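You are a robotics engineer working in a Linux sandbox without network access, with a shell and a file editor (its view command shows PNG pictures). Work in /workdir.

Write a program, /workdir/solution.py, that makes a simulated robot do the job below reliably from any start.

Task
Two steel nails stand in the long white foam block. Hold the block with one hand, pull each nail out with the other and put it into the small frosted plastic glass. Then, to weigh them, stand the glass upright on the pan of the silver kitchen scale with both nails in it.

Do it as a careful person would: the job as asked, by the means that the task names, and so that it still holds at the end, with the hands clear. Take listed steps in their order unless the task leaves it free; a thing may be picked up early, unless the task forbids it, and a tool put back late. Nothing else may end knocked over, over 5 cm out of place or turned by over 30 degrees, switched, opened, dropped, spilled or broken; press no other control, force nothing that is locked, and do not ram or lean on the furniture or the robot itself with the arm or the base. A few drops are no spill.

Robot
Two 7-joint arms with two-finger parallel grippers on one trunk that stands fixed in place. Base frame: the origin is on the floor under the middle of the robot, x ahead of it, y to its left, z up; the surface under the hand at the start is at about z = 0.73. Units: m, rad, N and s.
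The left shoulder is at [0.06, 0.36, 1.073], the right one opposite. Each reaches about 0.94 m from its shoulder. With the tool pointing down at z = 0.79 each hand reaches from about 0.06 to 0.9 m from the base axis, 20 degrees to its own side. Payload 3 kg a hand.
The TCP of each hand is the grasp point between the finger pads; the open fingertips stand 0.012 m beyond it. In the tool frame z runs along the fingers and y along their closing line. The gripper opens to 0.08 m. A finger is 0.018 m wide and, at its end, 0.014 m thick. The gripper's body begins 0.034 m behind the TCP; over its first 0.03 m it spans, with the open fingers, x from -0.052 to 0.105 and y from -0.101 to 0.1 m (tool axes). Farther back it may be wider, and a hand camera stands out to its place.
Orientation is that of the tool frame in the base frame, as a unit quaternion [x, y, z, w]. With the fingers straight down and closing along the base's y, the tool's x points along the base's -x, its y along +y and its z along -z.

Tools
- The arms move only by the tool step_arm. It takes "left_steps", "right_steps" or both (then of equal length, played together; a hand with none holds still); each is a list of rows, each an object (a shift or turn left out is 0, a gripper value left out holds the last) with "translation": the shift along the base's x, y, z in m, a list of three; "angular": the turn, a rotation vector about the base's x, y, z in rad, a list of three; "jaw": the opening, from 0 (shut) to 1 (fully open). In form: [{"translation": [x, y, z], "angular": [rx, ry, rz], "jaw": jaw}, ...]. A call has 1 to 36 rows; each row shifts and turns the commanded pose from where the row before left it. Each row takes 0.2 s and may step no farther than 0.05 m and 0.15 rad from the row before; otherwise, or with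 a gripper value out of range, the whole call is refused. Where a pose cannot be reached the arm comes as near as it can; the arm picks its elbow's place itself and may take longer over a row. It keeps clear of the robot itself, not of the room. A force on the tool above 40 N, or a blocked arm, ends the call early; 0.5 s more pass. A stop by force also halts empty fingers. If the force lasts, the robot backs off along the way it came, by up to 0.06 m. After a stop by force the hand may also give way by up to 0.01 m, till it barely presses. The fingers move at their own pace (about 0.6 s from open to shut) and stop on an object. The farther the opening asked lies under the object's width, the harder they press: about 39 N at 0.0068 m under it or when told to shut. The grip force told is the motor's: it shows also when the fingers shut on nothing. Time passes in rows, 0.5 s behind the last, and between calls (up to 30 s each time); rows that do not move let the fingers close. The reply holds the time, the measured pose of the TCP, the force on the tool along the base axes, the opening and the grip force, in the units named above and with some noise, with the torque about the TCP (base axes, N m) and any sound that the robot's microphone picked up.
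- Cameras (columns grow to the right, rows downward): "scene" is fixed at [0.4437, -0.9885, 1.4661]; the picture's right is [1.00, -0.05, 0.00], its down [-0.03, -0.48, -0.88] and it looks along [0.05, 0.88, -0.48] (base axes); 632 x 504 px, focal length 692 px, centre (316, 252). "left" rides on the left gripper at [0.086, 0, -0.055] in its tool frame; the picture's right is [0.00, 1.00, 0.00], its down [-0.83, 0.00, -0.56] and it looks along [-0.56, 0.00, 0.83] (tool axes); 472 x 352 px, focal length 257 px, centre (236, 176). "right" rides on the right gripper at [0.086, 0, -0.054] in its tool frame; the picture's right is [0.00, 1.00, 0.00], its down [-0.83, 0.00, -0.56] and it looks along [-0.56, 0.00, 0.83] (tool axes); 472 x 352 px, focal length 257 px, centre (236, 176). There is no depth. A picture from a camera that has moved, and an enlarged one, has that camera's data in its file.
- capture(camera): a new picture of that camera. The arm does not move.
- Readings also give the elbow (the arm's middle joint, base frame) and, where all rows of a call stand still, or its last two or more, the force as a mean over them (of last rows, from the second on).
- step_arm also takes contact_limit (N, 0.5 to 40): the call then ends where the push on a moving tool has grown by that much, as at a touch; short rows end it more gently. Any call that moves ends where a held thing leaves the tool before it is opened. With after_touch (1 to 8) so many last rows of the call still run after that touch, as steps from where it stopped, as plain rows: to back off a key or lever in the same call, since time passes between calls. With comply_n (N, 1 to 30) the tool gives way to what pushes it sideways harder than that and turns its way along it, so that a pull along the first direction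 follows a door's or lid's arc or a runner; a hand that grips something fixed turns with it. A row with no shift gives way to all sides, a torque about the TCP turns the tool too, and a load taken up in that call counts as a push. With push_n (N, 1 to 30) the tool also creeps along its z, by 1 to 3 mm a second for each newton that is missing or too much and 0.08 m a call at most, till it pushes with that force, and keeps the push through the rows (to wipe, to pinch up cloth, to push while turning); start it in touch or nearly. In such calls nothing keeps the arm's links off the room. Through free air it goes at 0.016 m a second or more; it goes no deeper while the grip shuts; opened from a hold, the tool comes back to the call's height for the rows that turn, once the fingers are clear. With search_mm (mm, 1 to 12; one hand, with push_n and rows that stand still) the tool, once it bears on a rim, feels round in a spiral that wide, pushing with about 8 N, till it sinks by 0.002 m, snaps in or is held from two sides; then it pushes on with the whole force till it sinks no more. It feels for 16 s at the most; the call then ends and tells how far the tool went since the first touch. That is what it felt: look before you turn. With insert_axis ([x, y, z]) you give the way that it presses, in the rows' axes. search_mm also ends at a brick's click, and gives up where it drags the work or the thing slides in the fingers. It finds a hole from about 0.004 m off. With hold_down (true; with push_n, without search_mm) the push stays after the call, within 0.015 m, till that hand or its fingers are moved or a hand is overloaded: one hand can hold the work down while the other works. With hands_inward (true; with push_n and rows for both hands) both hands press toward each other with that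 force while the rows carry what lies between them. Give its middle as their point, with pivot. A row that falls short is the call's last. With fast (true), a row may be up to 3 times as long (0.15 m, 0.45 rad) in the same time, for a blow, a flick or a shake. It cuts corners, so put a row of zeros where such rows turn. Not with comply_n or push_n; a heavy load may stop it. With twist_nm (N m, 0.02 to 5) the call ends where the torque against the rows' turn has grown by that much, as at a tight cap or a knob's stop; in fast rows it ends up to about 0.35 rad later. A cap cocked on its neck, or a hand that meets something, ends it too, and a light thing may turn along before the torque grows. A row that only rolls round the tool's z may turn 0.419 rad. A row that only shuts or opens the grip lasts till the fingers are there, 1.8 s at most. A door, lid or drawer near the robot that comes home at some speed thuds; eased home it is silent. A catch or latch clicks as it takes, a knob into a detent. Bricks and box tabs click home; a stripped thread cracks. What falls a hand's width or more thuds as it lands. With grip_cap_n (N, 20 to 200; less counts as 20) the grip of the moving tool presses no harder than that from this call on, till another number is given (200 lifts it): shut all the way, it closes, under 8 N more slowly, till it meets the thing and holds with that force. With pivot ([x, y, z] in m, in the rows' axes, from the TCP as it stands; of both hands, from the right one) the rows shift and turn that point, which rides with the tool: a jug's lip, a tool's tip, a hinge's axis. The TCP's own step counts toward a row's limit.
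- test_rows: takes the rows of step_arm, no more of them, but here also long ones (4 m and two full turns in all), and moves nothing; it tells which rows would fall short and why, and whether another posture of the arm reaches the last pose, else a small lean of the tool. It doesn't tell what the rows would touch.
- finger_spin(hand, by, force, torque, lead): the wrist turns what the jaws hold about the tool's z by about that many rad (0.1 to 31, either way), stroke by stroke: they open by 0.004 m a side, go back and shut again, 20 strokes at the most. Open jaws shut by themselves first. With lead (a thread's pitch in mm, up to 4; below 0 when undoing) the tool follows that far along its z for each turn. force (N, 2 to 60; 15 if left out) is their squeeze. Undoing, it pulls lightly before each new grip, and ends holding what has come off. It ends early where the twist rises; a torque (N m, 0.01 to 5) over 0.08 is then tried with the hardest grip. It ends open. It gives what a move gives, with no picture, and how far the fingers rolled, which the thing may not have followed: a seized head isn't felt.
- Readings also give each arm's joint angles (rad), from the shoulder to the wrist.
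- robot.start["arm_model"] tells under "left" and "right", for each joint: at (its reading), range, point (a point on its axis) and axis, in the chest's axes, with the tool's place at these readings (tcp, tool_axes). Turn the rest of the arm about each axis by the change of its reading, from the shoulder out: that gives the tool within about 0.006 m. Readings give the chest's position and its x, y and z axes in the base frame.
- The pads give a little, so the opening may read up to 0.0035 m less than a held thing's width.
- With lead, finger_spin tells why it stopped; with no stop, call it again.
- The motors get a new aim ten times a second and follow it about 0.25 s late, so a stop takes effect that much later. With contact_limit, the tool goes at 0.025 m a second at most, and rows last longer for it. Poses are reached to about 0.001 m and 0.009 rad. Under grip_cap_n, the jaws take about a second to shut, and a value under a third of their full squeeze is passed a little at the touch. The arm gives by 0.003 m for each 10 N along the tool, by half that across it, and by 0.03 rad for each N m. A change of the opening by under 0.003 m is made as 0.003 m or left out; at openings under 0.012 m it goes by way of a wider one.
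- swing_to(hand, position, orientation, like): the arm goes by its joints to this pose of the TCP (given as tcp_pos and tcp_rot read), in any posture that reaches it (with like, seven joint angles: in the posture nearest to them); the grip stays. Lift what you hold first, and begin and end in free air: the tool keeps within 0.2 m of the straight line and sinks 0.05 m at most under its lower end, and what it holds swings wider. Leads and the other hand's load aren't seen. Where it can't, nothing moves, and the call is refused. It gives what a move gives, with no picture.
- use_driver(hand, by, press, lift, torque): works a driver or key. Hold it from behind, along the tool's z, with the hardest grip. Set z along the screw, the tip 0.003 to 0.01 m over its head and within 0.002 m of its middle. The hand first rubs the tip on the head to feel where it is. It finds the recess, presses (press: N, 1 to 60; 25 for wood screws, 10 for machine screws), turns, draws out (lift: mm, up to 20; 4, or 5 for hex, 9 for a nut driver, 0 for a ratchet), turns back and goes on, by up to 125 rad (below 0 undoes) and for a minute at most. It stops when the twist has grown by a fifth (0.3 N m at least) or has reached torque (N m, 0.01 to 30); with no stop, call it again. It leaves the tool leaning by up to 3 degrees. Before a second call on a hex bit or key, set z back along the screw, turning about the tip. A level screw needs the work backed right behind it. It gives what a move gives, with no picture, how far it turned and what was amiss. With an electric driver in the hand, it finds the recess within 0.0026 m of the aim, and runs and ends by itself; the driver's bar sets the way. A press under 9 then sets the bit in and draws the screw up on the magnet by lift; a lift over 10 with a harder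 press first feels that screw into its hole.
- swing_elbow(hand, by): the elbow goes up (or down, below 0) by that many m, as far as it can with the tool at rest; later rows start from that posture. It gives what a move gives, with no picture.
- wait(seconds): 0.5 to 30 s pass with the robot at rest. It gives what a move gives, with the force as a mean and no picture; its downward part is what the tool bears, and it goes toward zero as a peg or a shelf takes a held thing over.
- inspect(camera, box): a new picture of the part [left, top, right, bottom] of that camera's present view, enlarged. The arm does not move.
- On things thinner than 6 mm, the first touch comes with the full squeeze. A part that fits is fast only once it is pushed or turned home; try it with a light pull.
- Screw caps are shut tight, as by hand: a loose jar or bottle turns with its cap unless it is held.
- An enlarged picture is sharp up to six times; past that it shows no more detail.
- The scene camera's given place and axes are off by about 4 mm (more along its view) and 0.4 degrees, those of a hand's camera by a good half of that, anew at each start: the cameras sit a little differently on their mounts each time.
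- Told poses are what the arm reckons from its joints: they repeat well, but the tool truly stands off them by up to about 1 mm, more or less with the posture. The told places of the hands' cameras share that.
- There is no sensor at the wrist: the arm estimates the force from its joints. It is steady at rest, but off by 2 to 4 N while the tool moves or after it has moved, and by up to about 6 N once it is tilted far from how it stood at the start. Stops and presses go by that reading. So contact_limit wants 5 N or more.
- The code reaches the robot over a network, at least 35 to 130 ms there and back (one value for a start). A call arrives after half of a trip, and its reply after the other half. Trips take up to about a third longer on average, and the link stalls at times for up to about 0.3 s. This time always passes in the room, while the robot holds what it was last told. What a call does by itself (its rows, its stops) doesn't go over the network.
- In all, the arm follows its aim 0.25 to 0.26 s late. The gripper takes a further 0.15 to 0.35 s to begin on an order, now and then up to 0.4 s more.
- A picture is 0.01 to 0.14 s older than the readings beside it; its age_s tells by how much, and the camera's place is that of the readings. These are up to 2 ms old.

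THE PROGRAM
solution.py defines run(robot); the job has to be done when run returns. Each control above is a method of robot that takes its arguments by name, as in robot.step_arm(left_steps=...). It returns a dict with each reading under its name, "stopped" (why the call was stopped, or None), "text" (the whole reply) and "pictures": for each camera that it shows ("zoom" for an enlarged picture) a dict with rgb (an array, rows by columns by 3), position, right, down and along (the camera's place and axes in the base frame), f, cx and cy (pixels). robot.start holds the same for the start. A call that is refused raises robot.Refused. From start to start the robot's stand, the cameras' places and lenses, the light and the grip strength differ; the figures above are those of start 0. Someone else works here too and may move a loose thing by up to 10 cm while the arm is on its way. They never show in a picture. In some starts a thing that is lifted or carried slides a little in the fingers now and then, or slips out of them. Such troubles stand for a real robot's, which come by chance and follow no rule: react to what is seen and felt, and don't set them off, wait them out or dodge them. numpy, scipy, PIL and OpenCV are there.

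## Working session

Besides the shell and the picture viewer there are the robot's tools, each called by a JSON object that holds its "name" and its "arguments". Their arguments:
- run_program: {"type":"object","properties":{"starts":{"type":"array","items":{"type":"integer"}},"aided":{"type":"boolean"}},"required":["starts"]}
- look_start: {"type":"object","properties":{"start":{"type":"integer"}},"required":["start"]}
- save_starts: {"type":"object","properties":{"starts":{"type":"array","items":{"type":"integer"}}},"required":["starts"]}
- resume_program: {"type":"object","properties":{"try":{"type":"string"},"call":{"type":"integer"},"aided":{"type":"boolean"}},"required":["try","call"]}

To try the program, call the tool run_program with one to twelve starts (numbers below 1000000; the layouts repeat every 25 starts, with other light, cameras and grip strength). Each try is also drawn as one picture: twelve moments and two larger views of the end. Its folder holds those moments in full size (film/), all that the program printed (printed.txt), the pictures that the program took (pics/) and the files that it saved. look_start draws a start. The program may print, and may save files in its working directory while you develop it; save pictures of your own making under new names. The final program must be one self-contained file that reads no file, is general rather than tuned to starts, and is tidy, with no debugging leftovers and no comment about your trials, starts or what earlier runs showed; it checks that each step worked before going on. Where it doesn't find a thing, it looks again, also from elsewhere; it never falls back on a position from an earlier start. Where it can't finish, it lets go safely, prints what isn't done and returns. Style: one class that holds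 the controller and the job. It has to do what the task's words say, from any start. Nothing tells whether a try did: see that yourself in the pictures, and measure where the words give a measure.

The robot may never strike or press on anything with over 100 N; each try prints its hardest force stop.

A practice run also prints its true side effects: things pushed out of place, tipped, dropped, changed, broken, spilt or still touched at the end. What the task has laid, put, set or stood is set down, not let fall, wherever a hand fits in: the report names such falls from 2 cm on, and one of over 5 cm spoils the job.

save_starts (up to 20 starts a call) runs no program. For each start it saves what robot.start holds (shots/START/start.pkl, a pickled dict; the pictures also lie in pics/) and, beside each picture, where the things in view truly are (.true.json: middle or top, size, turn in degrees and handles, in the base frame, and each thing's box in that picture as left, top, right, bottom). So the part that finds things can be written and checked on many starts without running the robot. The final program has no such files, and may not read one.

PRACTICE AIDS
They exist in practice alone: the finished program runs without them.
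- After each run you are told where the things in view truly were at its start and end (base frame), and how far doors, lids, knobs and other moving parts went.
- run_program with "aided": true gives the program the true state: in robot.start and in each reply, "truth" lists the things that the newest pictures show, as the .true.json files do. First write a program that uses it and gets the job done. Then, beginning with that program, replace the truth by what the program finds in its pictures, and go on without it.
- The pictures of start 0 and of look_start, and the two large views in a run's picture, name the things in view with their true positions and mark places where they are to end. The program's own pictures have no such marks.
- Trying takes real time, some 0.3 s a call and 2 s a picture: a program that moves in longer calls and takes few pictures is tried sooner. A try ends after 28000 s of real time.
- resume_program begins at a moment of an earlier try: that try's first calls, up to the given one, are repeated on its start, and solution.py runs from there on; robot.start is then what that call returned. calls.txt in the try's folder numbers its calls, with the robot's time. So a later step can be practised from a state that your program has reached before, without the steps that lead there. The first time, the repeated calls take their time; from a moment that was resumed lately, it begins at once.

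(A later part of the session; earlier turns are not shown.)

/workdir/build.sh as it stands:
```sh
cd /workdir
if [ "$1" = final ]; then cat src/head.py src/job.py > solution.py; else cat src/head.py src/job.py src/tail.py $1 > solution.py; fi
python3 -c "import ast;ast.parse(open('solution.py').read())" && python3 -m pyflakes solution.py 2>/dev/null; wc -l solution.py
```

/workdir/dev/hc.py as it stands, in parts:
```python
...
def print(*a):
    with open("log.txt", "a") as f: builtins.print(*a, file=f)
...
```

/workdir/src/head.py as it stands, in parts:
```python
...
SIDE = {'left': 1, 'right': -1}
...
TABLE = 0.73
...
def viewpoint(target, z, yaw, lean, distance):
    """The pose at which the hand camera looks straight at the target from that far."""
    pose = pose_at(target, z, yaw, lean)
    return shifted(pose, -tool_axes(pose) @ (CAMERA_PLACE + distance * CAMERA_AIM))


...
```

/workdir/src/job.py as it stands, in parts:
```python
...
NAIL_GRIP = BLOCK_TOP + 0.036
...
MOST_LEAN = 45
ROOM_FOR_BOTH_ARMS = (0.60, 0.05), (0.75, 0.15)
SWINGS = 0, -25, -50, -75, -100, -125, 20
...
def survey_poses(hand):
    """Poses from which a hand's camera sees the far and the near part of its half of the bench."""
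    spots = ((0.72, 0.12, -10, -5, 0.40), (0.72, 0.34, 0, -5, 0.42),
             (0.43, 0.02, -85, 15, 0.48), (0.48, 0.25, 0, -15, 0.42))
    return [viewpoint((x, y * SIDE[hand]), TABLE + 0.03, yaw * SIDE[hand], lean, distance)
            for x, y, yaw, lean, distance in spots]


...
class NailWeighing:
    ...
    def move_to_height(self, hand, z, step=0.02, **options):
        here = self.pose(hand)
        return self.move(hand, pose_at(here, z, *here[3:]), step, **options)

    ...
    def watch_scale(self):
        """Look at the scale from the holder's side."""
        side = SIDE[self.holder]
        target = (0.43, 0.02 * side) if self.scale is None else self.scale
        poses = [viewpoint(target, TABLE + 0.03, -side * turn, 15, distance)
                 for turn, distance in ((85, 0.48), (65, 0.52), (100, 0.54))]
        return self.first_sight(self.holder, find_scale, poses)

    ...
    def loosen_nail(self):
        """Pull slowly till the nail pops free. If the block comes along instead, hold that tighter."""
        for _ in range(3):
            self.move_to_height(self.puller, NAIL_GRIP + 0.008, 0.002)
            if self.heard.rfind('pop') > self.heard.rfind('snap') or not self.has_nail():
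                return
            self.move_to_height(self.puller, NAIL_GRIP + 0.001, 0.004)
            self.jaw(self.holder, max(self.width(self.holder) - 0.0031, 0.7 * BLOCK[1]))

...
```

```bash
cd /workdir && python3 - <<'EOF'
def rep(a,b,n=1):
    global s
    assert s.count(a)==n,(a,s.count(a))
    s=s.replace(a,b)
p='src/job.py'; s=open(p).read()
rep("self.move_to_height(self.puller, NAIL_GRIP + 0.008, 0.002)","self.move_to_height(self.puller, self.taken_at[2] + 0.008, 0.002)")
rep("self.move_to_height(self.puller, NAIL_GRIP + 0.001, 0.004)","self.move_to_height(self.puller, self.taken_at[2] + 0.001, 0.004)")
rep('''    spots = ((0.72, 0.12, -10, -5, 0.40), (0.72, 0.34, 0, -5, 0.42),
             (0.43, 0.02, -85, 15, 0.48), (0.48, 0.25, 0, -15, 0.42))
''','''    spots = ((0.72, 0.12, -10, -5, 0.40), (0.72, 0.34, 0, -5, 0.42),
             (*NEAR_BENCH, -85, 15, 0.48), (0.48, 0.25, 0, -15, 0.42))
''')
rep("ROOM_FOR_BOTH_ARMS = ","NEAR_BENCH = 0.44, 0.0\nROOM_FOR_BOTH_ARMS = ")
rep('''        """Look at the scale from the holder's side."""
        side = SIDE[self.holder]
        target = (0.43, 0.02 * side) if self.scale is None else self.scale
        poses = [viewpoint(target, TABLE + 0.03, -side * turn, 15, distance)
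''','''        """Look for the scale from the holder's side: where it was last seen, else on the near part of the bench."""
        target = NEAR_BENCH if self.scale is None else self.scale
        poses = [viewpoint(target, TABLE + 0.03, -SIDE[self.holder] * turn, 15, distance)
''')
open(p,'w').write(s)
EOF
sh build.sh; awk 'length>120' src/head.py src/job.py
python3 - <<'EOF'
import ast,re
src=open('/workdir/src/head.py').read()+open('/workdir/src/job.py').read()
t=ast.parse(src)
names=[n.name for n in ast.walk(t) if isinstance(n,ast.FunctionDef)]+[x.id for n in t.body if isinstance(n,ast.Assign) for tg in n.targets for x in ast.walk(tg) if isinstance(x,ast.Name)]
print([n for n in names if len(re.findall(r'\b'+n+r'\b',src))<2])
EOF
```

```text
1244 solution.py
['__init__']
```

{"name": "run_program", "arguments": {"starts": [20005,20111,20217,20323,20429,20535,20641,20747,20853,20959,21065,21171]}}

```text
start 20005: the program ran to its end; ended at 123 s after 95 calls; force stops 0; side effects: none; picture: runs/036_start20005/film.png
truly, at the start (base frame, m): polystyrene foam block middle [0.75, 0.15, 0.776], turned -180.0 degrees; frosted plastic glass middle [0.75, 0.0, 0.763], turned 90.0 degrees; kitchen scale pan top [0.412, 0.07, 0.748], turned 90.0 degrees; steel nail middle [0.701, 0.153, 0.835], turned -180.0 degrees; plastic bowl middle [0.62, -0.13, 0.761], turned 90.0 degrees; kitchen scale tare button middle [0.516, 0.125, 0.749], slid to -0.0 (shut 0.0, open 0.002); plastic bowl middle [0.506, 0.424, 0.761], turned 90.0 degrees; teaspoon middle [0.39, 0.24, 0.737], turned 170.0 degrees; wooden cube middle [0.52, -0.262, 0.75], turned 98.0 degrees; steel nail middle [0.795, 0.152, 0.835], turned -180.0 degrees; funnel middle [0.35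, -0.15, 0.792], turned 110.0 degrees; kitchen scale middle [0.43, 0.07, 0.739], turned 90.0 degrees; wooden cube middle [0.705, -0.275, 0.75], turned 60.0 degrees; wooden cube middle [0.645, -0.345, 0.75], turned 102.0 degrees; wooden cube middle [0.615, -0.405, 0.75], turned 117.0 degrees; sorting tray middle [0.37, -0.36, 0.745], turned 93.0 degrees
truly, at the end (base frame, m): polystyrene foam block middle [0.798, 0.098, 0.776], turned 179.0 degrees; frosted plastic glass middle [0.41, 0.072, 0.781], turned 90.0 degrees; kitchen scale pan top [0.412, 0.07, 0.748], turned 90.0 degrees; steel nail middle [0.397, 0.067, 0.786], turned 171.0 degrees; steel nail middle [0.419, 0.08, 0.786], turned -173.0 degrees; kitchen scale middle [0.43, 0.07, 0.739], turned 90.0 degrees; plastic bowl middle [0.506, 0.424, 0.761], turned 90.0 degrees; kitchen scale tare button middle [0.516, 0.125, 0.749], slid to -0.0 (shut 0.0, open 0.002); teaspoon middle [0.39, 0.24, 0.737], turned 170.0 degrees; funnel middle [0.35, -0.15, 0.792], turned 110.0 degrees; crumpled tissue middle [0.357, 0.545, 0.747], its own corners [[0.381, 0.6, 0.752], [0.391, 0.606, 0.759], [0.292, 0.575, 0.739], [0.296, 0.576, 0.734]], 28% lying open; deep plastic plate middle [0.338, 0.535, 0.746], turned 90.0 degrees; plastic bowl middle [0.62, -0.13, 0.761], turned 90.0 degrees; wooden cube middle [0.52, -0.262, 0.75], turned 98.0 degrees
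truly, parts that move: kitchen scale tare button slides from 0 (shut) to 2 (open) mm: -0 at the start, -0 to -0 on the way, -0 at the end
Done: the glass stands on the scale with both nails in it.

start 20111: the program ran to its end; ended at 101 s after 87 calls; force stops 0; side effects: none; picture: runs/036_start20111/film.png
truly, at the start (base frame, m): polystyrene foam block middle [0.75, 0.15, 0.776], turned -180.0 degrees; frosted plastic glass middle [0.75, 0.0, 0.763], turned 90.0 degrees; kitchen scale pan top [0.412, 0.07, 0.748], turned 90.0 degrees; plastic bowl middle [0.506, 0.424, 0.761], turned 90.0 degrees; plastic bowl middle [0.62, -0.13, 0.761], turned 90.0 degrees; funnel middle [0.35, -0.15, 0.792], turned 110.0 degrees; wooden cube middle [0.52, -0.262, 0.75], turned 98.0 degrees; kitchen scale middle [0.43, 0.07, 0.739], turned 90.0 degrees; steel nail middle [0.701, 0.153, 0.835], turned -180.0 degrees; kitchen scale tare button middle [0.516, 0.125, 0.749], slid to -0.0 (shut 0.0, open 0.002); wooden cube middle [0.705, -0.275, 0.75], turned 60.0 degrees; crumpled tissue middle [0.357, 0.545, 0.747], its own corners [[0.381, 0.6, 0.752], [0.391, 0.606, 0.759], [0.292, 0.575, 0.739], [0.296, 0.576, 0.734]], 28% lying open; wooden cube middle [0.645, -0.345, 0.75], turned 102.0 degrees; teaspoon middle [0.39, 0.24, 0.737], turned 170.0 degrees; deep plastic plate middle [0.338, 0.535, 0.746], turned 90.0 degrees; steel nail middle [0.795, 0.152, 0.835], turned -180.0 degrees
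truly, at the end (base frame, m): polystyrene foam block middle [0.75, 0.152, 0.776], turned -180.0 degrees; frosted plastic glass middle [0.41, 0.071, 0.781], turned 90.0 degrees; kitchen scale pan top [0.412, 0.07, 0.748], turned 90.0 degrees; steel nail middle [0.397, 0.065, 0.787], turned 155.0 degrees; steel nail middle [0.423, 0.076, 0.786], turned 179.0 degrees; kitchen scale middle [0.43, 0.07, 0.739], turned 90.0 degrees; plastic bowl middle [0.506, 0.424, 0.761], turned 90.0 degrees; kitchen scale tare button middle [0.516, 0.125, 0.749], slid to -0.0 (shut 0.0, open 0.002); teaspoon middle [0.39, 0.24, 0.737], turned 170.0 degrees; funnel middle [0.35, -0.15, 0.792], turned 110.0 degrees; crumpled tissue middle [0.357, 0.545, 0.747], its own corners [[0.381, 0.6, 0.752], [0.391, 0.606, 0.759], [0.292, 0.575, 0.739], [0.296, 0.576, 0.734]], 28% lying open; deep plastic plate middle [0.338, 0.535, 0.746], turned 90.0 degrees; plastic bowl middle [0.62, -0.13, 0.761], turned 90.0 degrees; wooden cube middle [0.52, -0.262, 0.75], turned 98.0 degrees
truly, parts that move: kitchen scale tare button slides from 0 (shut) to 2 (open) mm: -0 at the start, -0 to -0 on the way, -0 at the end
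Done: the glass stands on the scale with both nails in it.

start 20217: the program ran to its end; ended at 97 s after 87 calls; force stops 0; side effects: none; picture: runs/036_start20217/film.png
truly, at the start (base frame, m): polystyrene foam block middle [0.75, 0.15, 0.776], turned -180.0 degrees; frosted plastic glass middle [0.75, 0.0, 0.763], turned 90.0 degrees; kitchen scale pan top [0.412, 0.07, 0.748], turned 90.0 degrees; plastic bowl middle [0.62, -0.13, 0.761], turned 90.0 degrees; plastic bowl middle [0.506, 0.424, 0.761], turned 90.0 degrees; teaspoon middle [0.39, 0.24, 0.737], turned 170.0 degrees; wooden cube middle [0.52, -0.262, 0.75], turned 98.0 degrees; funnel middle [0.35, -0.15, 0.792], turned 110.0 degrees; kitchen scale tare button middle [0.516, 0.125, 0.749], slid to -0.0 (shut 0.0, open 0.002); kitchen scale middle [0.43, 0.07, 0.739], turned 90.0 degrees; steel nail middle [0.701, 0.153, 0.835], turned -180.0 degrees; wooden cube middle [0.705, -0.275, 0.75], turned 60.0 degrees; crumpled tissue middle [0.357, 0.545, 0.747], its own corners [[0.381, 0.6, 0.752], [0.391, 0.606, 0.759], [0.292, 0.575, 0.739], [0.296, 0.576, 0.734]], 28% lying open; deep plastic plate middle [0.338, 0.535, 0.746], turned 90.0 degrees; wooden cube middle [0.645, -0.345, 0.75], turned 102.0 degrees; wooden cube middle [0.615, -0.405, 0.75], turned 117.0 degrees
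truly, at the end (base frame, m): polystyrene foam block middle [0.751, 0.149, 0.776], turned -180.0 degrees; frosted plastic glass middle [0.407, 0.069, 0.781], turned 90.0 degrees; kitchen scale pan top [0.412, 0.07, 0.748], turned 90.0 degrees; steel nail middle [0.392, 0.065, 0.787], turned 173.0 degrees; steel nail middle [0.418, 0.077, 0.787], turned -179.0 degrees; kitchen scale middle [0.43, 0.07, 0.739], turned 90.0 degrees; plastic bowl middle [0.506, 0.424, 0.761], turned 90.0 degrees; kitchen scale tare button middle [0.516, 0.125, 0.749], slid to -0.0 (shut 0.0, open 0.002); teaspoon middle [0.39, 0.24, 0.737], turned 170.0 degrees; funnel middle [0.35, -0.15, 0.792], turned 110.0 degrees; crumpled tissue middle [0.357, 0.545, 0.747], its own corners [[0.381, 0.6, 0.752], [0.391, 0.606, 0.759], [0.292, 0.575, 0.739], [0.296, 0.576, 0.734]], 28% lying open; deep plastic plate middle [0.338, 0.535, 0.746], turned 90.0 degrees; plastic bowl middle [0.62, -0.13, 0.761], turned 90.0 degrees; wooden cube middle [0.52, -0.262, 0.75], turned 98.0 degrees
truly, parts that move: kitchen scale tare button slides from 0 (shut) to 2 (open) mm: -0 at the start, -0 to -0 on the way, -0 at the end
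Done: the glass stands on the scale with both nails in it.

start 20323: the program ran to its end; ended at 101 s after 87 calls; force stops 0; side effects: none; picture: runs/036_start20323/film.png
truly, at the start (base frame, m): polystyrene foam block middle [0.75, 0.15, 0.776], turned -180.0 degrees; frosted plastic glass middle [0.75, 0.0, 0.763], turned 90.0 degrees; kitchen scale pan top [0.412, 0.07, 0.748], turned 90.0 degrees; steel nail middle [0.701, 0.153, 0.835], turned -180.0 degrees; plastic bowl middle [0.62, -0.13, 0.761], turned 90.0 degrees; plastic bowl middle [0.506, 0.424, 0.761], turned 90.0 degrees; wooden cube middle [0.52, -0.262, 0.75], turned 98.0 degrees; steel nail middle [0.795, 0.152, 0.835], turned -180.0 degrees; funnel middle [0.35, -0.15, 0.792], turned 110.0 degrees; kitchen scale tare button middle [0.516, 0.125, 0.749], slid to -0.0 (shut 0.0, open 0.002); kitchen scale middle [0.43, 0.07, 0.739], turned 90.0 degrees; wooden cube middle [0.705, -0.275, 0.75], turned 60.0 degrees; teaspoon middle [0.39, 0.24, 0.737], turned 170.0 degrees; wooden cube middle [0.645, -0.345, 0.75], turned 102.0 degrees; plastic spoon middle [0.932, 0.446, 0.785], turned 31.0 degrees; wooden cube middle [0.615, -0.405, 0.75], turned 117.0 degrees
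truly, at the end (base frame, m): polystyrene foam block middle [0.751, 0.153, 0.776], turned -180.0 degrees; frosted plastic glass middle [0.408, 0.076, 0.781], turned 90.0 degrees; kitchen scale pan top [0.412, 0.07, 0.748], turned 90.0 degrees; steel nail middle [0.394, 0.072, 0.787], turned 171.0 degrees; steel nail middle [0.419, 0.082, 0.786], turned -154.0 degrees; kitchen scale middle [0.43, 0.07, 0.739], turned 90.0 degrees; plastic bowl middle [0.506, 0.424, 0.761], turned 90.0 degrees; kitchen scale tare button middle [0.516, 0.125, 0.749], slid to -0.0 (shut 0.0, open 0.002); teaspoon middle [0.39, 0.24, 0.737], turned 170.0 degrees; funnel middle [0.35, -0.15, 0.792], turned 110.0 degrees; crumpled tissue middle [0.357, 0.545, 0.747], its own corners [[0.381, 0.6, 0.752], [0.391, 0.606, 0.759], [0.292, 0.575, 0.739], [0.296, 0.576, 0.734]], 28% lying open; deep plastic plate middle [0.338, 0.535, 0.746], turned 90.0 degrees; plastic bowl middle [0.62, -0.13, 0.761], turned 90.0 degrees; wooden cube middle [0.52, -0.262, 0.75], turned 98.0 degrees
truly, parts that move: kitchen scale tare button slides from 0 (shut) to 2 (open) mm: -0 at the start, -0 to -0 on the way, -0 at the end
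Done: the glass stands on the scale with both nails in it.

start 20429: the program ran to its end; ended at 104 s after 87 calls; force stops 0; side effects: none; picture: runs/036_start20429/film.png
truly, at the start (base frame, m): polystyrene foam block middle [0.75, 0.05, 0.776], turned -180.0 degrees; frosted plastic glass middle [0.75, -0.1, 0.763], turned 90.0 degrees; kitchen scale pan top [0.412, -0.03, 0.748], turned 90.0 degrees; steel nail middle [0.701, 0.053, 0.835], turned -180.0 degrees; plastic bowl middle [0.62, -0.23, 0.761], turned 90.0 degrees; plastic bowl middle [0.506, 0.324, 0.761], turned 90.0 degrees; funnel middle [0.35, -0.25, 0.792], turned 110.0 degrees; kitchen scale tare button middle [0.516, 0.025, 0.749], slid to -0.0 (shut 0.0, open 0.002); wooden cube middle [0.52, -0.362, 0.75], turned 98.0 degrees; steel nail middle [0.795, 0.052, 0.835], turned -180.0 degrees; kitchen scale middle [0.43, -0.03, 0.739], turned 90.0 degrees; teaspoon middle [0.39, 0.14, 0.737], turned 170.0 degrees; wooden cube middle [0.705, -0.375, 0.75], turned 60.0 degrees; wooden cube middle [0.645, -0.445, 0.75], turned 102.0 degrees; sorting tray middle [0.37, -0.46, 0.745], turned 93.0 degrees; crumpled tissue middle [0.357, 0.445, 0.747], its own corners [[0.381, 0.5, 0.752], [0.391, 0.506, 0.759], [0.292, 0.475, 0.739], [0.296, 0.476, 0.734]], 28% lying open
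truly, at the end (base frame, m): polystyrene foam block middle [0.751, 0.049, 0.776], turned -180.0 degrees; frosted plastic glass middle [0.41, -0.029, 0.781], turned 90.0 degrees; kitchen scale pan top [0.412, -0.03, 0.748], turned 90.0 degrees; steel nail middle [0.395, -0.034, 0.787], turned 160.0 degrees; steel nail middle [0.423, -0.024, 0.786], turned -175.0 degrees; kitchen scale middle [0.43, -0.03, 0.739], turned 90.0 degrees; plastic bowl middle [0.506, 0.324, 0.761], turned 90.0 degrees; teaspoon middle [0.39, 0.14, 0.737], turned 170.0 degrees; kitchen scale tare button middle [0.516, 0.025, 0.749], slid to -0.0 (shut 0.0, open 0.002); funnel middle [0.35, -0.25, 0.792], turned 110.0 degrees; crumpled tissue middle [0.357, 0.445, 0.747], its own corners [[0.381, 0.5, 0.752], [0.391, 0.506, 0.759], [0.292, 0.475, 0.739], [0.296, 0.476, 0.734]], 28% lying open; deep plastic plate middle [0.338, 0.435, 0.746], turned 90.0 degrees; plastic bowl middle [0.62, -0.23, 0.761], turned 90.0 degrees; wooden cube middle [0.52, -0.362, 0.75], turned 98.0 degrees
truly, parts that move: kitchen scale tare button slides from 0 (shut) to 2 (open) mm: -0 at the start, -0 to -0 on the way, -0 at the end
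Done: the glass stands on the scale with both nails in it.

start 20535: the program ran to its end; ended at 111 s after 92 calls; force stops 0; side effects: none; picture: runs/036_start20535/film.png
truly, at the start (base frame, m): polystyrene foam block middle [0.75, 0.05, 0.776], turned -180.0 degrees; frosted plastic glass middle [0.75, -0.1, 0.763], turned 90.0 degrees; kitchen scale pan top [0.412, -0.03, 0.748], turned 90.0 degrees; steel nail middle [0.701, 0.053, 0.835], turned -180.0 degrees; plastic bowl middle [0.506, 0.324, 0.761], turned 90.0 degrees; plastic bowl middle [0.62, -0.23, 0.761], turned 90.0 degrees; steel nail middle [0.795, 0.052, 0.835], turned -180.0 degrees; wooden cube middle [0.52, -0.362, 0.75], turned 98.0 degrees; kitchen scale tare button middle [0.516, 0.025, 0.749], slid to -0.0 (shut 0.0, open 0.002); funnel middle [0.35, -0.25, 0.792], turned 110.0 degrees; teaspoon middle [0.39, 0.14, 0.737], turned 170.0 degrees; wooden cube middle [0.705, -0.375, 0.75], turned 60.0 degrees; wooden cube middle [0.645, -0.445, 0.75], turned 102.0 degrees; kitchen scale middle [0.43, -0.03, 0.739], turned 90.0 degrees; wooden cube middle [0.615, -0.505, 0.75], turned 117.0 degrees; sorting tray middle [0.37, -0.46, 0.745], turned 93.0 degrees
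truly, at the end (base frame, m): polystyrene foam block middle [0.768, -0.02, 0.776], turned -179.0 degrees; frosted plastic glass middle [0.408, -0.031, 0.781], turned 90.0 degrees; kitchen scale pan top [0.412, -0.03, 0.748], turned 90.0 degrees; steel nail middle [0.393, -0.036, 0.787], turned 155.0 degrees; steel nail middle [0.418, -0.027, 0.785], turned 179.0 degrees; kitchen scale middle [0.43, -0.03, 0.739], turned 90.0 degrees; plastic bowl middle [0.506, 0.324, 0.761], turned 90.0 degrees; teaspoon middle [0.39, 0.14, 0.737], turned 170.0 degrees; kitchen scale tare button middle [0.516, 0.025, 0.749], slid to -0.0 (shut 0.0, open 0.002); funnel middle [0.35, -0.25, 0.792], turned 110.0 degrees; crumpled tissue middle [0.357, 0.445, 0.747], its own corners [[0.382, 0.5, 0.752], [0.391, 0.506, 0.759], [0.292, 0.475, 0.739], [0.296, 0.476, 0.734]], 28% lying open; deep plastic plate middle [0.338, 0.435, 0.746], turned 90.0 degrees; plastic bowl middle [0.62, -0.23, 0.761], turned 90.0 degrees; wooden cube middle [0.52, -0.362, 0.75], turned 98.0 degrees
truly, parts that move: kitchen scale tare button slides from 0 (shut) to 2 (open) mm: -0 at the start, -0 to -0 on the way, -0 at the end
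Done: the glass stands on the scale with both nails in it.

start 20641: the program ran to its end; ended at 102 s after 87 calls; force stops 0; side effects: none; picture: runs/036_start20641/film.png
truly, at the start (base frame, m): polystyrene foam block middle [0.75, 0.05, 0.776], turned -180.0 degrees; frosted plastic glass middle [0.75, -0.1, 0.763], turned 90.0 degrees; kitchen scale pan top [0.412, -0.03, 0.748], turned 90.0 degrees; plastic bowl middle [0.62, -0.23, 0.761], turned 90.0 degrees; wooden cube middle [0.52, -0.362, 0.75], turned 98.0 degrees; wooden cube middle [0.705, -0.375, 0.75], turned 60.0 degrees; wooden cube middle [0.645, -0.445, 0.75], turned 102.0 degrees; steel nail middle [0.701, 0.053, 0.835], turned -180.0 degrees; funnel middle [0.35, -0.25, 0.792], turned 110.0 degrees; kitchen scale tare button middle [0.516, 0.025, 0.749], slid to -0.0 (shut 0.0, open 0.002); plastic bowl middle [0.506, 0.324, 0.761], turned 90.0 degrees; teaspoon middle [0.39, 0.14, 0.737], turned 170.0 degrees; wooden cube middle [0.615, -0.505, 0.75], turned 117.0 degrees; kitchen scale middle [0.43, -0.03, 0.739], turned 90.0 degrees; steel nail middle [0.795, 0.052, 0.835], turned -180.0 degrees; wooden cube middle [0.51, -0.552, 0.75], turned 68.0 degrees
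truly, at the end (base frame, m): polystyrene foam block middle [0.75, 0.051, 0.776], turned -180.0 degrees; frosted plastic glass middle [0.412, -0.031, 0.781], turned 90.0 degrees; kitchen scale pan top [0.412, -0.03, 0.748], turned 90.0 degrees; steel nail middle [0.397, -0.031, 0.787], turned 169.0 degrees; steel nail middle [0.423, -0.023, 0.786], turned -173.0 degrees; kitchen scale middle [0.43, -0.03, 0.739], turned 90.0 degrees; plastic bowl middle [0.506, 0.324, 0.761], turned 90.0 degrees; teaspoon middle [0.39, 0.14, 0.737], turned 170.0 degrees; kitchen scale tare button middle [0.516, 0.025, 0.749], slid to -0.0 (shut 0.0, open 0.002); funnel middle [0.35, -0.25, 0.792], turned 110.0 degrees; crumpled tissue middle [0.357, 0.445, 0.747], its own corners [[0.381, 0.5, 0.752], [0.391, 0.506, 0.759], [0.292, 0.475, 0.739], [0.296, 0.476, 0.734]], 28% lying open; deep plastic plate middle [0.338, 0.435, 0.746], turned 90.0 degrees; plastic bowl middle [0.62, -0.23, 0.761], turned 90.0 degrees; wooden cube middle [0.52, -0.362, 0.75], turned 98.0 degrees
truly, parts that move: kitchen scale tare button slides from 0 (shut) to 2 (open) mm: -0 at the start, -0 to -0 on the way, -0 at the end; measuring tape hook slides from 0 (shut) to 45 (open) mm: -0 at the start, -0 to -0 on the way, -0 at the end
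Done: the glass stands on the scale with both nails in it.

start 20747: the program ran to its end; ended at 96 s after 87 calls; force stops 0; side effects: none; picture: runs/036_start20747/film.png
truly, at the start (base frame, m): polystyrene foam block middle [0.75, 0.15, 0.776], turned -180.0 degrees; frosted plastic glass middle [0.75, 0.0, 0.763], turned 90.0 degrees; kitchen scale pan top [0.412, 0.07, 0.748], turned 90.0 degrees; plastic bowl middle [0.62, -0.13, 0.761], turned 90.0 degrees; wooden cube middle [0.52, -0.262, 0.75], turned 98.0 degrees; plastic bowl middle [0.506, 0.424, 0.761], turned 90.0 degrees; funnel middle [0.35, -0.15, 0.792], turned 110.0 degrees; wooden cube middle [0.705, -0.275, 0.75], turned 60.0 degrees; steel nail middle [0.701, 0.153, 0.835], turned -180.0 degrees; wooden cube middle [0.645, -0.345, 0.75], turned 102.0 degrees; kitchen scale tare button middle [0.516, 0.125, 0.749], slid to -0.0 (shut 0.0, open 0.002); teaspoon middle [0.39, 0.24, 0.737], turned 170.0 degrees; wooden cube middle [0.615, -0.405, 0.75], turned 117.0 degrees; kitchen scale middle [0.43, 0.07, 0.739], turned 90.0 degrees; sorting tray middle [0.37, -0.36, 0.745], turned 93.0 degrees; steel nail middle [0.795, 0.152, 0.835], turned -180.0 degrees
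truly, at the end (base frame, m): polystyrene foam block middle [0.751, 0.148, 0.776], turned 180.0 degrees; frosted plastic glass middle [0.41, 0.073, 0.781], turned 90.0 degrees; kitchen scale pan top [0.412, 0.07, 0.748], turned 90.0 degrees; steel nail middle [0.396, 0.068, 0.787], turned 172.0 degrees; steel nail middle [0.42, 0.081, 0.786], turned 175.0 degrees; kitchen scale middle [0.43, 0.07, 0.739], turned 90.0 degrees; plastic bowl middle [0.506, 0.424, 0.761], turned 90.0 degrees; kitchen scale tare button middle [0.516, 0.125, 0.749], slid to -0.0 (shut 0.0, open 0.002); teaspoon middle [0.39, 0.24, 0.737], turned 170.0 degrees; funnel middle [0.35, -0.15, 0.792], turned 110.0 degrees; crumpled tissue middle [0.357, 0.545, 0.747], its own corners [[0.382, 0.6, 0.752], [0.391, 0.606, 0.759], [0.292, 0.575, 0.739], [0.296, 0.576, 0.734]], 28% lying open; deep plastic plate middle [0.338, 0.535, 0.746], turned 90.0 degrees; plastic bowl middle [0.62, -0.13, 0.761], turned 90.0 degrees; wooden cube middle [0.52, -0.262, 0.75], turned 98.0 degrees
truly, parts that move: kitchen scale tare button slides from 0 (shut) to 2 (open) mm: -0 at the start, -0 to -0 on the way, -0 at the end
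Done: the glass stands on the scale with both nails in it.

start 20853: the program ran to its end; ended at 98 s after 87 calls; force stops 0; side effects: none; picture: runs/036_start20853/film.png
truly, at the start (base frame, m): polystyrene foam block middle [0.75, 0.1, 0.776], turned -180.0 degrees; frosted plastic glass middle [0.75, -0.05, 0.763], turned 90.0 degrees; kitchen scale pan top [0.412, 0.02, 0.748], turned 90.0 degrees; plastic bowl middle [0.506, 0.374, 0.761], turned 90.0 degrees; plastic bowl middle [0.62, -0.18, 0.761], turned 90.0 degrees; funnel middle [0.35, -0.2, 0.792], turned 110.0 degrees; wooden cube middle [0.52, -0.312, 0.75], turned 98.0 degrees; teaspoon middle [0.39, 0.19, 0.737], turned 170.0 degrees; steel nail middle [0.701, 0.103, 0.835], turned -180.0 degrees; crumpled tissue middle [0.357, 0.495, 0.747], its own corners [[0.382, 0.55, 0.752], [0.391, 0.556, 0.759], [0.292, 0.525, 0.739], [0.296, 0.526, 0.734]], 28% lying open; kitchen scale tare button middle [0.516, 0.075, 0.749], slid to -0.0 (shut 0.0, open 0.002); deep plastic plate middle [0.338, 0.485, 0.746], turned 90.0 degrees; kitchen scale middle [0.43, 0.02, 0.739], turned 90.0 degrees; wooden cube middle [0.705, -0.325, 0.75], turned 60.0 degrees; wooden cube middle [0.645, -0.395, 0.75], turned 102.0 degrees; sorting tray middle [0.37, -0.41, 0.745], turned 93.0 degrees
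truly, at the end (base frame, m): polystyrene foam block middle [0.752, 0.103, 0.776], turned 180.0 degrees; frosted plastic glass middle [0.412, 0.02, 0.781], turned 90.0 degrees; kitchen scale pan top [0.412, 0.02, 0.748], turned 90.0 degrees; steel nail middle [0.398, 0.015, 0.786], turned 157.0 degrees; steel nail middle [0.423, 0.03, 0.787], turned 175.0 degrees; kitchen scale middle [0.43, 0.02, 0.739], turned 90.0 degrees; plastic bowl middle [0.506, 0.374, 0.761], turned 90.0 degrees; kitchen scale tare button middle [0.516, 0.075, 0.749], slid to -0.0 (shut 0.0, open 0.002); teaspoon middle [0.39, 0.19, 0.737], turned 170.0 degrees; funnel middle [0.35, -0.2, 0.792], turned 110.0 degrees; crumpled tissue middle [0.357, 0.495, 0.747], its own corners [[0.382, 0.55, 0.752], [0.391, 0.556, 0.759], [0.292, 0.525, 0.739], [0.296, 0.526, 0.734]], 28% lying open; deep plastic plate middle [0.338, 0.485, 0.746], turned 90.0 degrees; plastic bowl middle [0.62, -0.18, 0.761], turned 90.0 degrees; wooden cube middle [0.52, -0.312, 0.75], turned 98.0 degrees
truly, parts that move: kitchen scale tare button slides from 0 (shut) to 2 (open) mm: -0 at the start, -0 to -0 on the way, -0 at the end
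Done: the glass stands on the scale with both nails in it.

start 20959: the program ran to its end; ended at 96 s after 87 calls; force stops 0; side effects: none; picture: runs/036_start20959/film.png
truly, at the start (base frame, m): polystyrene foam block middle [0.75, 0.1, 0.776], turned -180.0 degrees; frosted plastic glass middle [0.75, -0.05, 0.763], turned 90.0 degrees; kitchen scale pan top [0.412, 0.02, 0.748], turned 90.0 degrees; plastic bowl middle [0.62, -0.18, 0.761], turned 90.0 degrees; plastic bowl middle [0.506, 0.374, 0.761], turned 90.0 degrees; wooden cube middle [0.52, -0.312, 0.75], turned 98.0 degrees; wooden cube middle [0.705, -0.325, 0.75], turned 60.0 degrees; wooden cube middle [0.645, -0.395, 0.75], turned 102.0 degrees; steel nail middle [0.701, 0.103, 0.835], turned -180.0 degrees; funnel middle [0.35, -0.2, 0.792], turned 110.0 degrees; teaspoon middle [0.39, 0.19, 0.737], turned 170.0 degrees; wooden cube middle [0.615, -0.455, 0.75], turned 117.0 degrees; kitchen scale tare button middle [0.516, 0.075, 0.749], slid to -0.0 (shut 0.0, open 0.002); crumpled tissue middle [0.357, 0.495, 0.747], its own corners [[0.381, 0.55, 0.752], [0.391, 0.556, 0.759], [0.292, 0.525, 0.739], [0.296, 0.526, 0.734]], 28% lying open; deep plastic plate middle [0.338, 0.485, 0.746], turned 90.0 degrees; kitchen scale middle [0.43, 0.02, 0.739], turned 90.0 degrees
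truly, at the end (base frame, m): polystyrene foam block middle [0.75, 0.1, 0.776], turned -180.0 degrees; frosted plastic glass middle [0.41, 0.02, 0.781], turned 90.0 degrees; kitchen scale pan top [0.412, 0.02, 0.748], turned 90.0 degrees; steel nail middle [0.398, 0.015, 0.786], turned 173.0 degrees; steel nail middle [0.424, 0.026, 0.787], turned 179.0 degrees; kitchen scale middle [0.43, 0.02, 0.739], turned 90.0 degrees; plastic bowl middle [0.506, 0.374, 0.761], turned 90.0 degrees; teaspoon middle [0.39, 0.19, 0.737], turned 170.0 degrees; kitchen scale tare button middle [0.516, 0.075, 0.749], slid to -0.0 (shut 0.0, open 0.002); funnel middle [0.35, -0.2, 0.792], turned 110.0 degrees; crumpled tissue middle [0.357, 0.495, 0.747], its own corners [[0.381, 0.55, 0.752], [0.391, 0.556, 0.759], [0.292, 0.525, 0.739], [0.296, 0.526, 0.734]], 28% lying open; deep plastic plate middle [0.338, 0.485, 0.746], turned 90.0 degrees; plastic bowl middle [0.62, -0.18, 0.761], turned 90.0 degrees; wooden cube middle [0.52, -0.312, 0.75], turned 98.0 degrees
truly, parts that move: kitchen scale tare button slides from 0 (shut) to 2 (open) mm: -0 at the start, -0 to -0 on the way, -0 at the end
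Done: the glass stands on the scale with both nails in it.

start 21065: the program ran to its end; ended at 98 s after 88 calls; force stops 0; side effects: none; picture: runs/036_start21065/film.png
truly, at the start (base frame, m): polystyrene foam block middle [0.75, 0.1, 0.776], turned -180.0 degrees; frosted plastic glass middle [0.75, -0.05, 0.763], turned 90.0 degrees; kitchen scale pan top [0.412, 0.02, 0.748], turned 90.0 degrees; steel nail middle [0.701, 0.103, 0.835], turned -180.0 degrees; plastic bowl middle [0.506, 0.374, 0.761], turned 90.0 degrees; kitchen scale tare button middle [0.516, 0.075, 0.749], slid to -0.0 (shut 0.0, open 0.002); teaspoon middle [0.39, 0.19, 0.737], turned 170.0 degrees; plastic bowl middle [0.62, -0.18, 0.761], turned 90.0 degrees; wooden cube middle [0.52, -0.312, 0.75], turned 98.0 degrees; kitchen scale middle [0.43, 0.02, 0.739], turned 90.0 degrees; steel nail middle [0.795, 0.102, 0.835], turned -180.0 degrees; funnel middle [0.35, -0.2, 0.792], turned 110.0 degrees; wooden cube middle [0.705, -0.325, 0.75], turned 60.0 degrees; wooden cube middle [0.645, -0.395, 0.75], turned 102.0 degrees; crumpled tissue middle [0.357, 0.495, 0.747], its own corners [[0.382, 0.55, 0.752], [0.391, 0.556, 0.759], [0.292, 0.525, 0.739], [0.296, 0.526, 0.734]], 28% lying open; wooden cube middle [0.615, -0.455, 0.75], turned 117.0 degrees
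truly, at the end (base frame, m): polystyrene foam block middle [0.751, 0.099, 0.776], turned -180.0 degrees; frosted plastic glass middle [0.411, 0.021, 0.781], turned 90.0 degrees; kitchen scale pan top [0.412, 0.02, 0.748], turned 90.0 degrees; steel nail middle [0.399, 0.014, 0.787], turned 158.0 degrees; steel nail middle [0.424, 0.027, 0.786], turned 173.0 degrees; kitchen scale middle [0.43, 0.02, 0.739], turned 90.0 degrees; plastic bowl middle [0.506, 0.374, 0.761], turned 90.0 degrees; kitchen scale tare button middle [0.516, 0.075, 0.749], slid to -0.0 (shut 0.0, open 0.002); teaspoon middle [0.39, 0.19, 0.737], turned 170.0 degrees; funnel middle [0.35, -0.2, 0.792], turned 110.0 degrees; crumpled tissue middle [0.357, 0.495, 0.747], its own corners [[0.382, 0.55, 0.752], [0.391, 0.556, 0.759], [0.292, 0.525, 0.739], [0.296, 0.526, 0.734]], 28% lying open; deep plastic plate middle [0.338, 0.485, 0.746], turned 90.0 degrees; plastic bowl middle [0.62, -0.18, 0.761], turned 90.0 degrees; wooden cube middle [0.52, -0.312, 0.75], turned 98.0 degrees
truly, parts that move: kitchen scale tare button slides from 0 (shut) to 2 (open) mm: -0 at the start, -0 to -0 on the way, -0 at the end
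Done: the glass stands on the scale with both nails in it.

start 21171: the program ran to its end; ended at 103 s after 90 calls; force stops 0; side effects: none; picture: runs/036_start21171/film.png
truly, at the start (base frame, m): polystyrene foam block middle [0.75, 0.15, 0.776], turned -180.0 degrees; frosted plastic glass middle [0.75, 0.0, 0.763], turned 90.0 degrees; kitchen scale pan top [0.412, 0.07, 0.748], turned 90.0 degrees; plastic bowl middle [0.62, -0.13, 0.761], turned 90.0 degrees; plastic bowl middle [0.506, 0.424, 0.761], turned 90.0 degrees; wooden cube middle [0.705, -0.275, 0.75], turned 60.0 degrees; wooden cube middle [0.52, -0.262, 0.75], turned 98.0 degrees; wooden cube middle [0.645, -0.345, 0.75], turned 102.0 degrees; steel nail middle [0.701, 0.153, 0.835], turned -180.0 degrees; wooden cube middle [0.615, -0.405, 0.75], turned 117.0 degrees; crumpled tissue middle [0.357, 0.545, 0.747], its own corners [[0.382, 0.6, 0.752], [0.391, 0.606, 0.759], [0.292, 0.575, 0.739], [0.296, 0.576, 0.734]], 28% lying open; teaspoon middle [0.39, 0.24, 0.737], turned 170.0 degrees; deep plastic plate middle [0.338, 0.535, 0.746], turned 90.0 degrees; kitchen scale tare button middle [0.516, 0.125, 0.749], slid to -0.0 (shut 0.0, open 0.002); funnel middle [0.35, -0.15, 0.792], turned 110.0 degrees; steel nail middle [0.795, 0.152, 0.835], turned -180.0 degrees
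truly, at the end (base frame, m): polystyrene foam block middle [0.84, 0.11, 0.776], turned 180.0 degrees; frosted plastic glass middle [0.41, 0.069, 0.781], turned 90.0 degrees; kitchen scale pan top [0.412, 0.07, 0.748], turned 90.0 degrees; steel nail middle [0.396, 0.066, 0.787], turned -180.0 degrees; steel nail middle [0.421, 0.079, 0.786], turned -176.0 degrees; kitchen scale middle [0.43, 0.07, 0.739], turned 90.0 degrees; plastic bowl middle [0.506, 0.424, 0.761], turned 90.0 degrees; kitchen scale tare button middle [0.516, 0.125, 0.749], slid to -0.0 (shut 0.0, open 0.002); teaspoon middle [0.39, 0.24, 0.737], turned 170.0 degrees; funnel middle [0.35, -0.15, 0.792], turned 110.0 degrees; crumpled tissue middle [0.357, 0.545, 0.747], its own corners [[0.382, 0.6, 0.752], [0.391, 0.606, 0.759], [0.292, 0.575, 0.739], [0.296, 0.576, 0.734]], 28% lying open; deep plastic plate middle [0.338, 0.535, 0.746], turned 90.0 degrees; plastic bowl middle [0.62, -0.13, 0.761], turned 90.0 degrees; wooden cube middle [0.52, -0.262, 0.75], turned 98.0 degrees
truly, parts that move: kitchen scale tare button slides from 0 (shut) to 2 (open) mm: -0 at the start, -0 to -0 on the way, -0 at the end
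Done: the glass stands on the scale with both nails in it.
```

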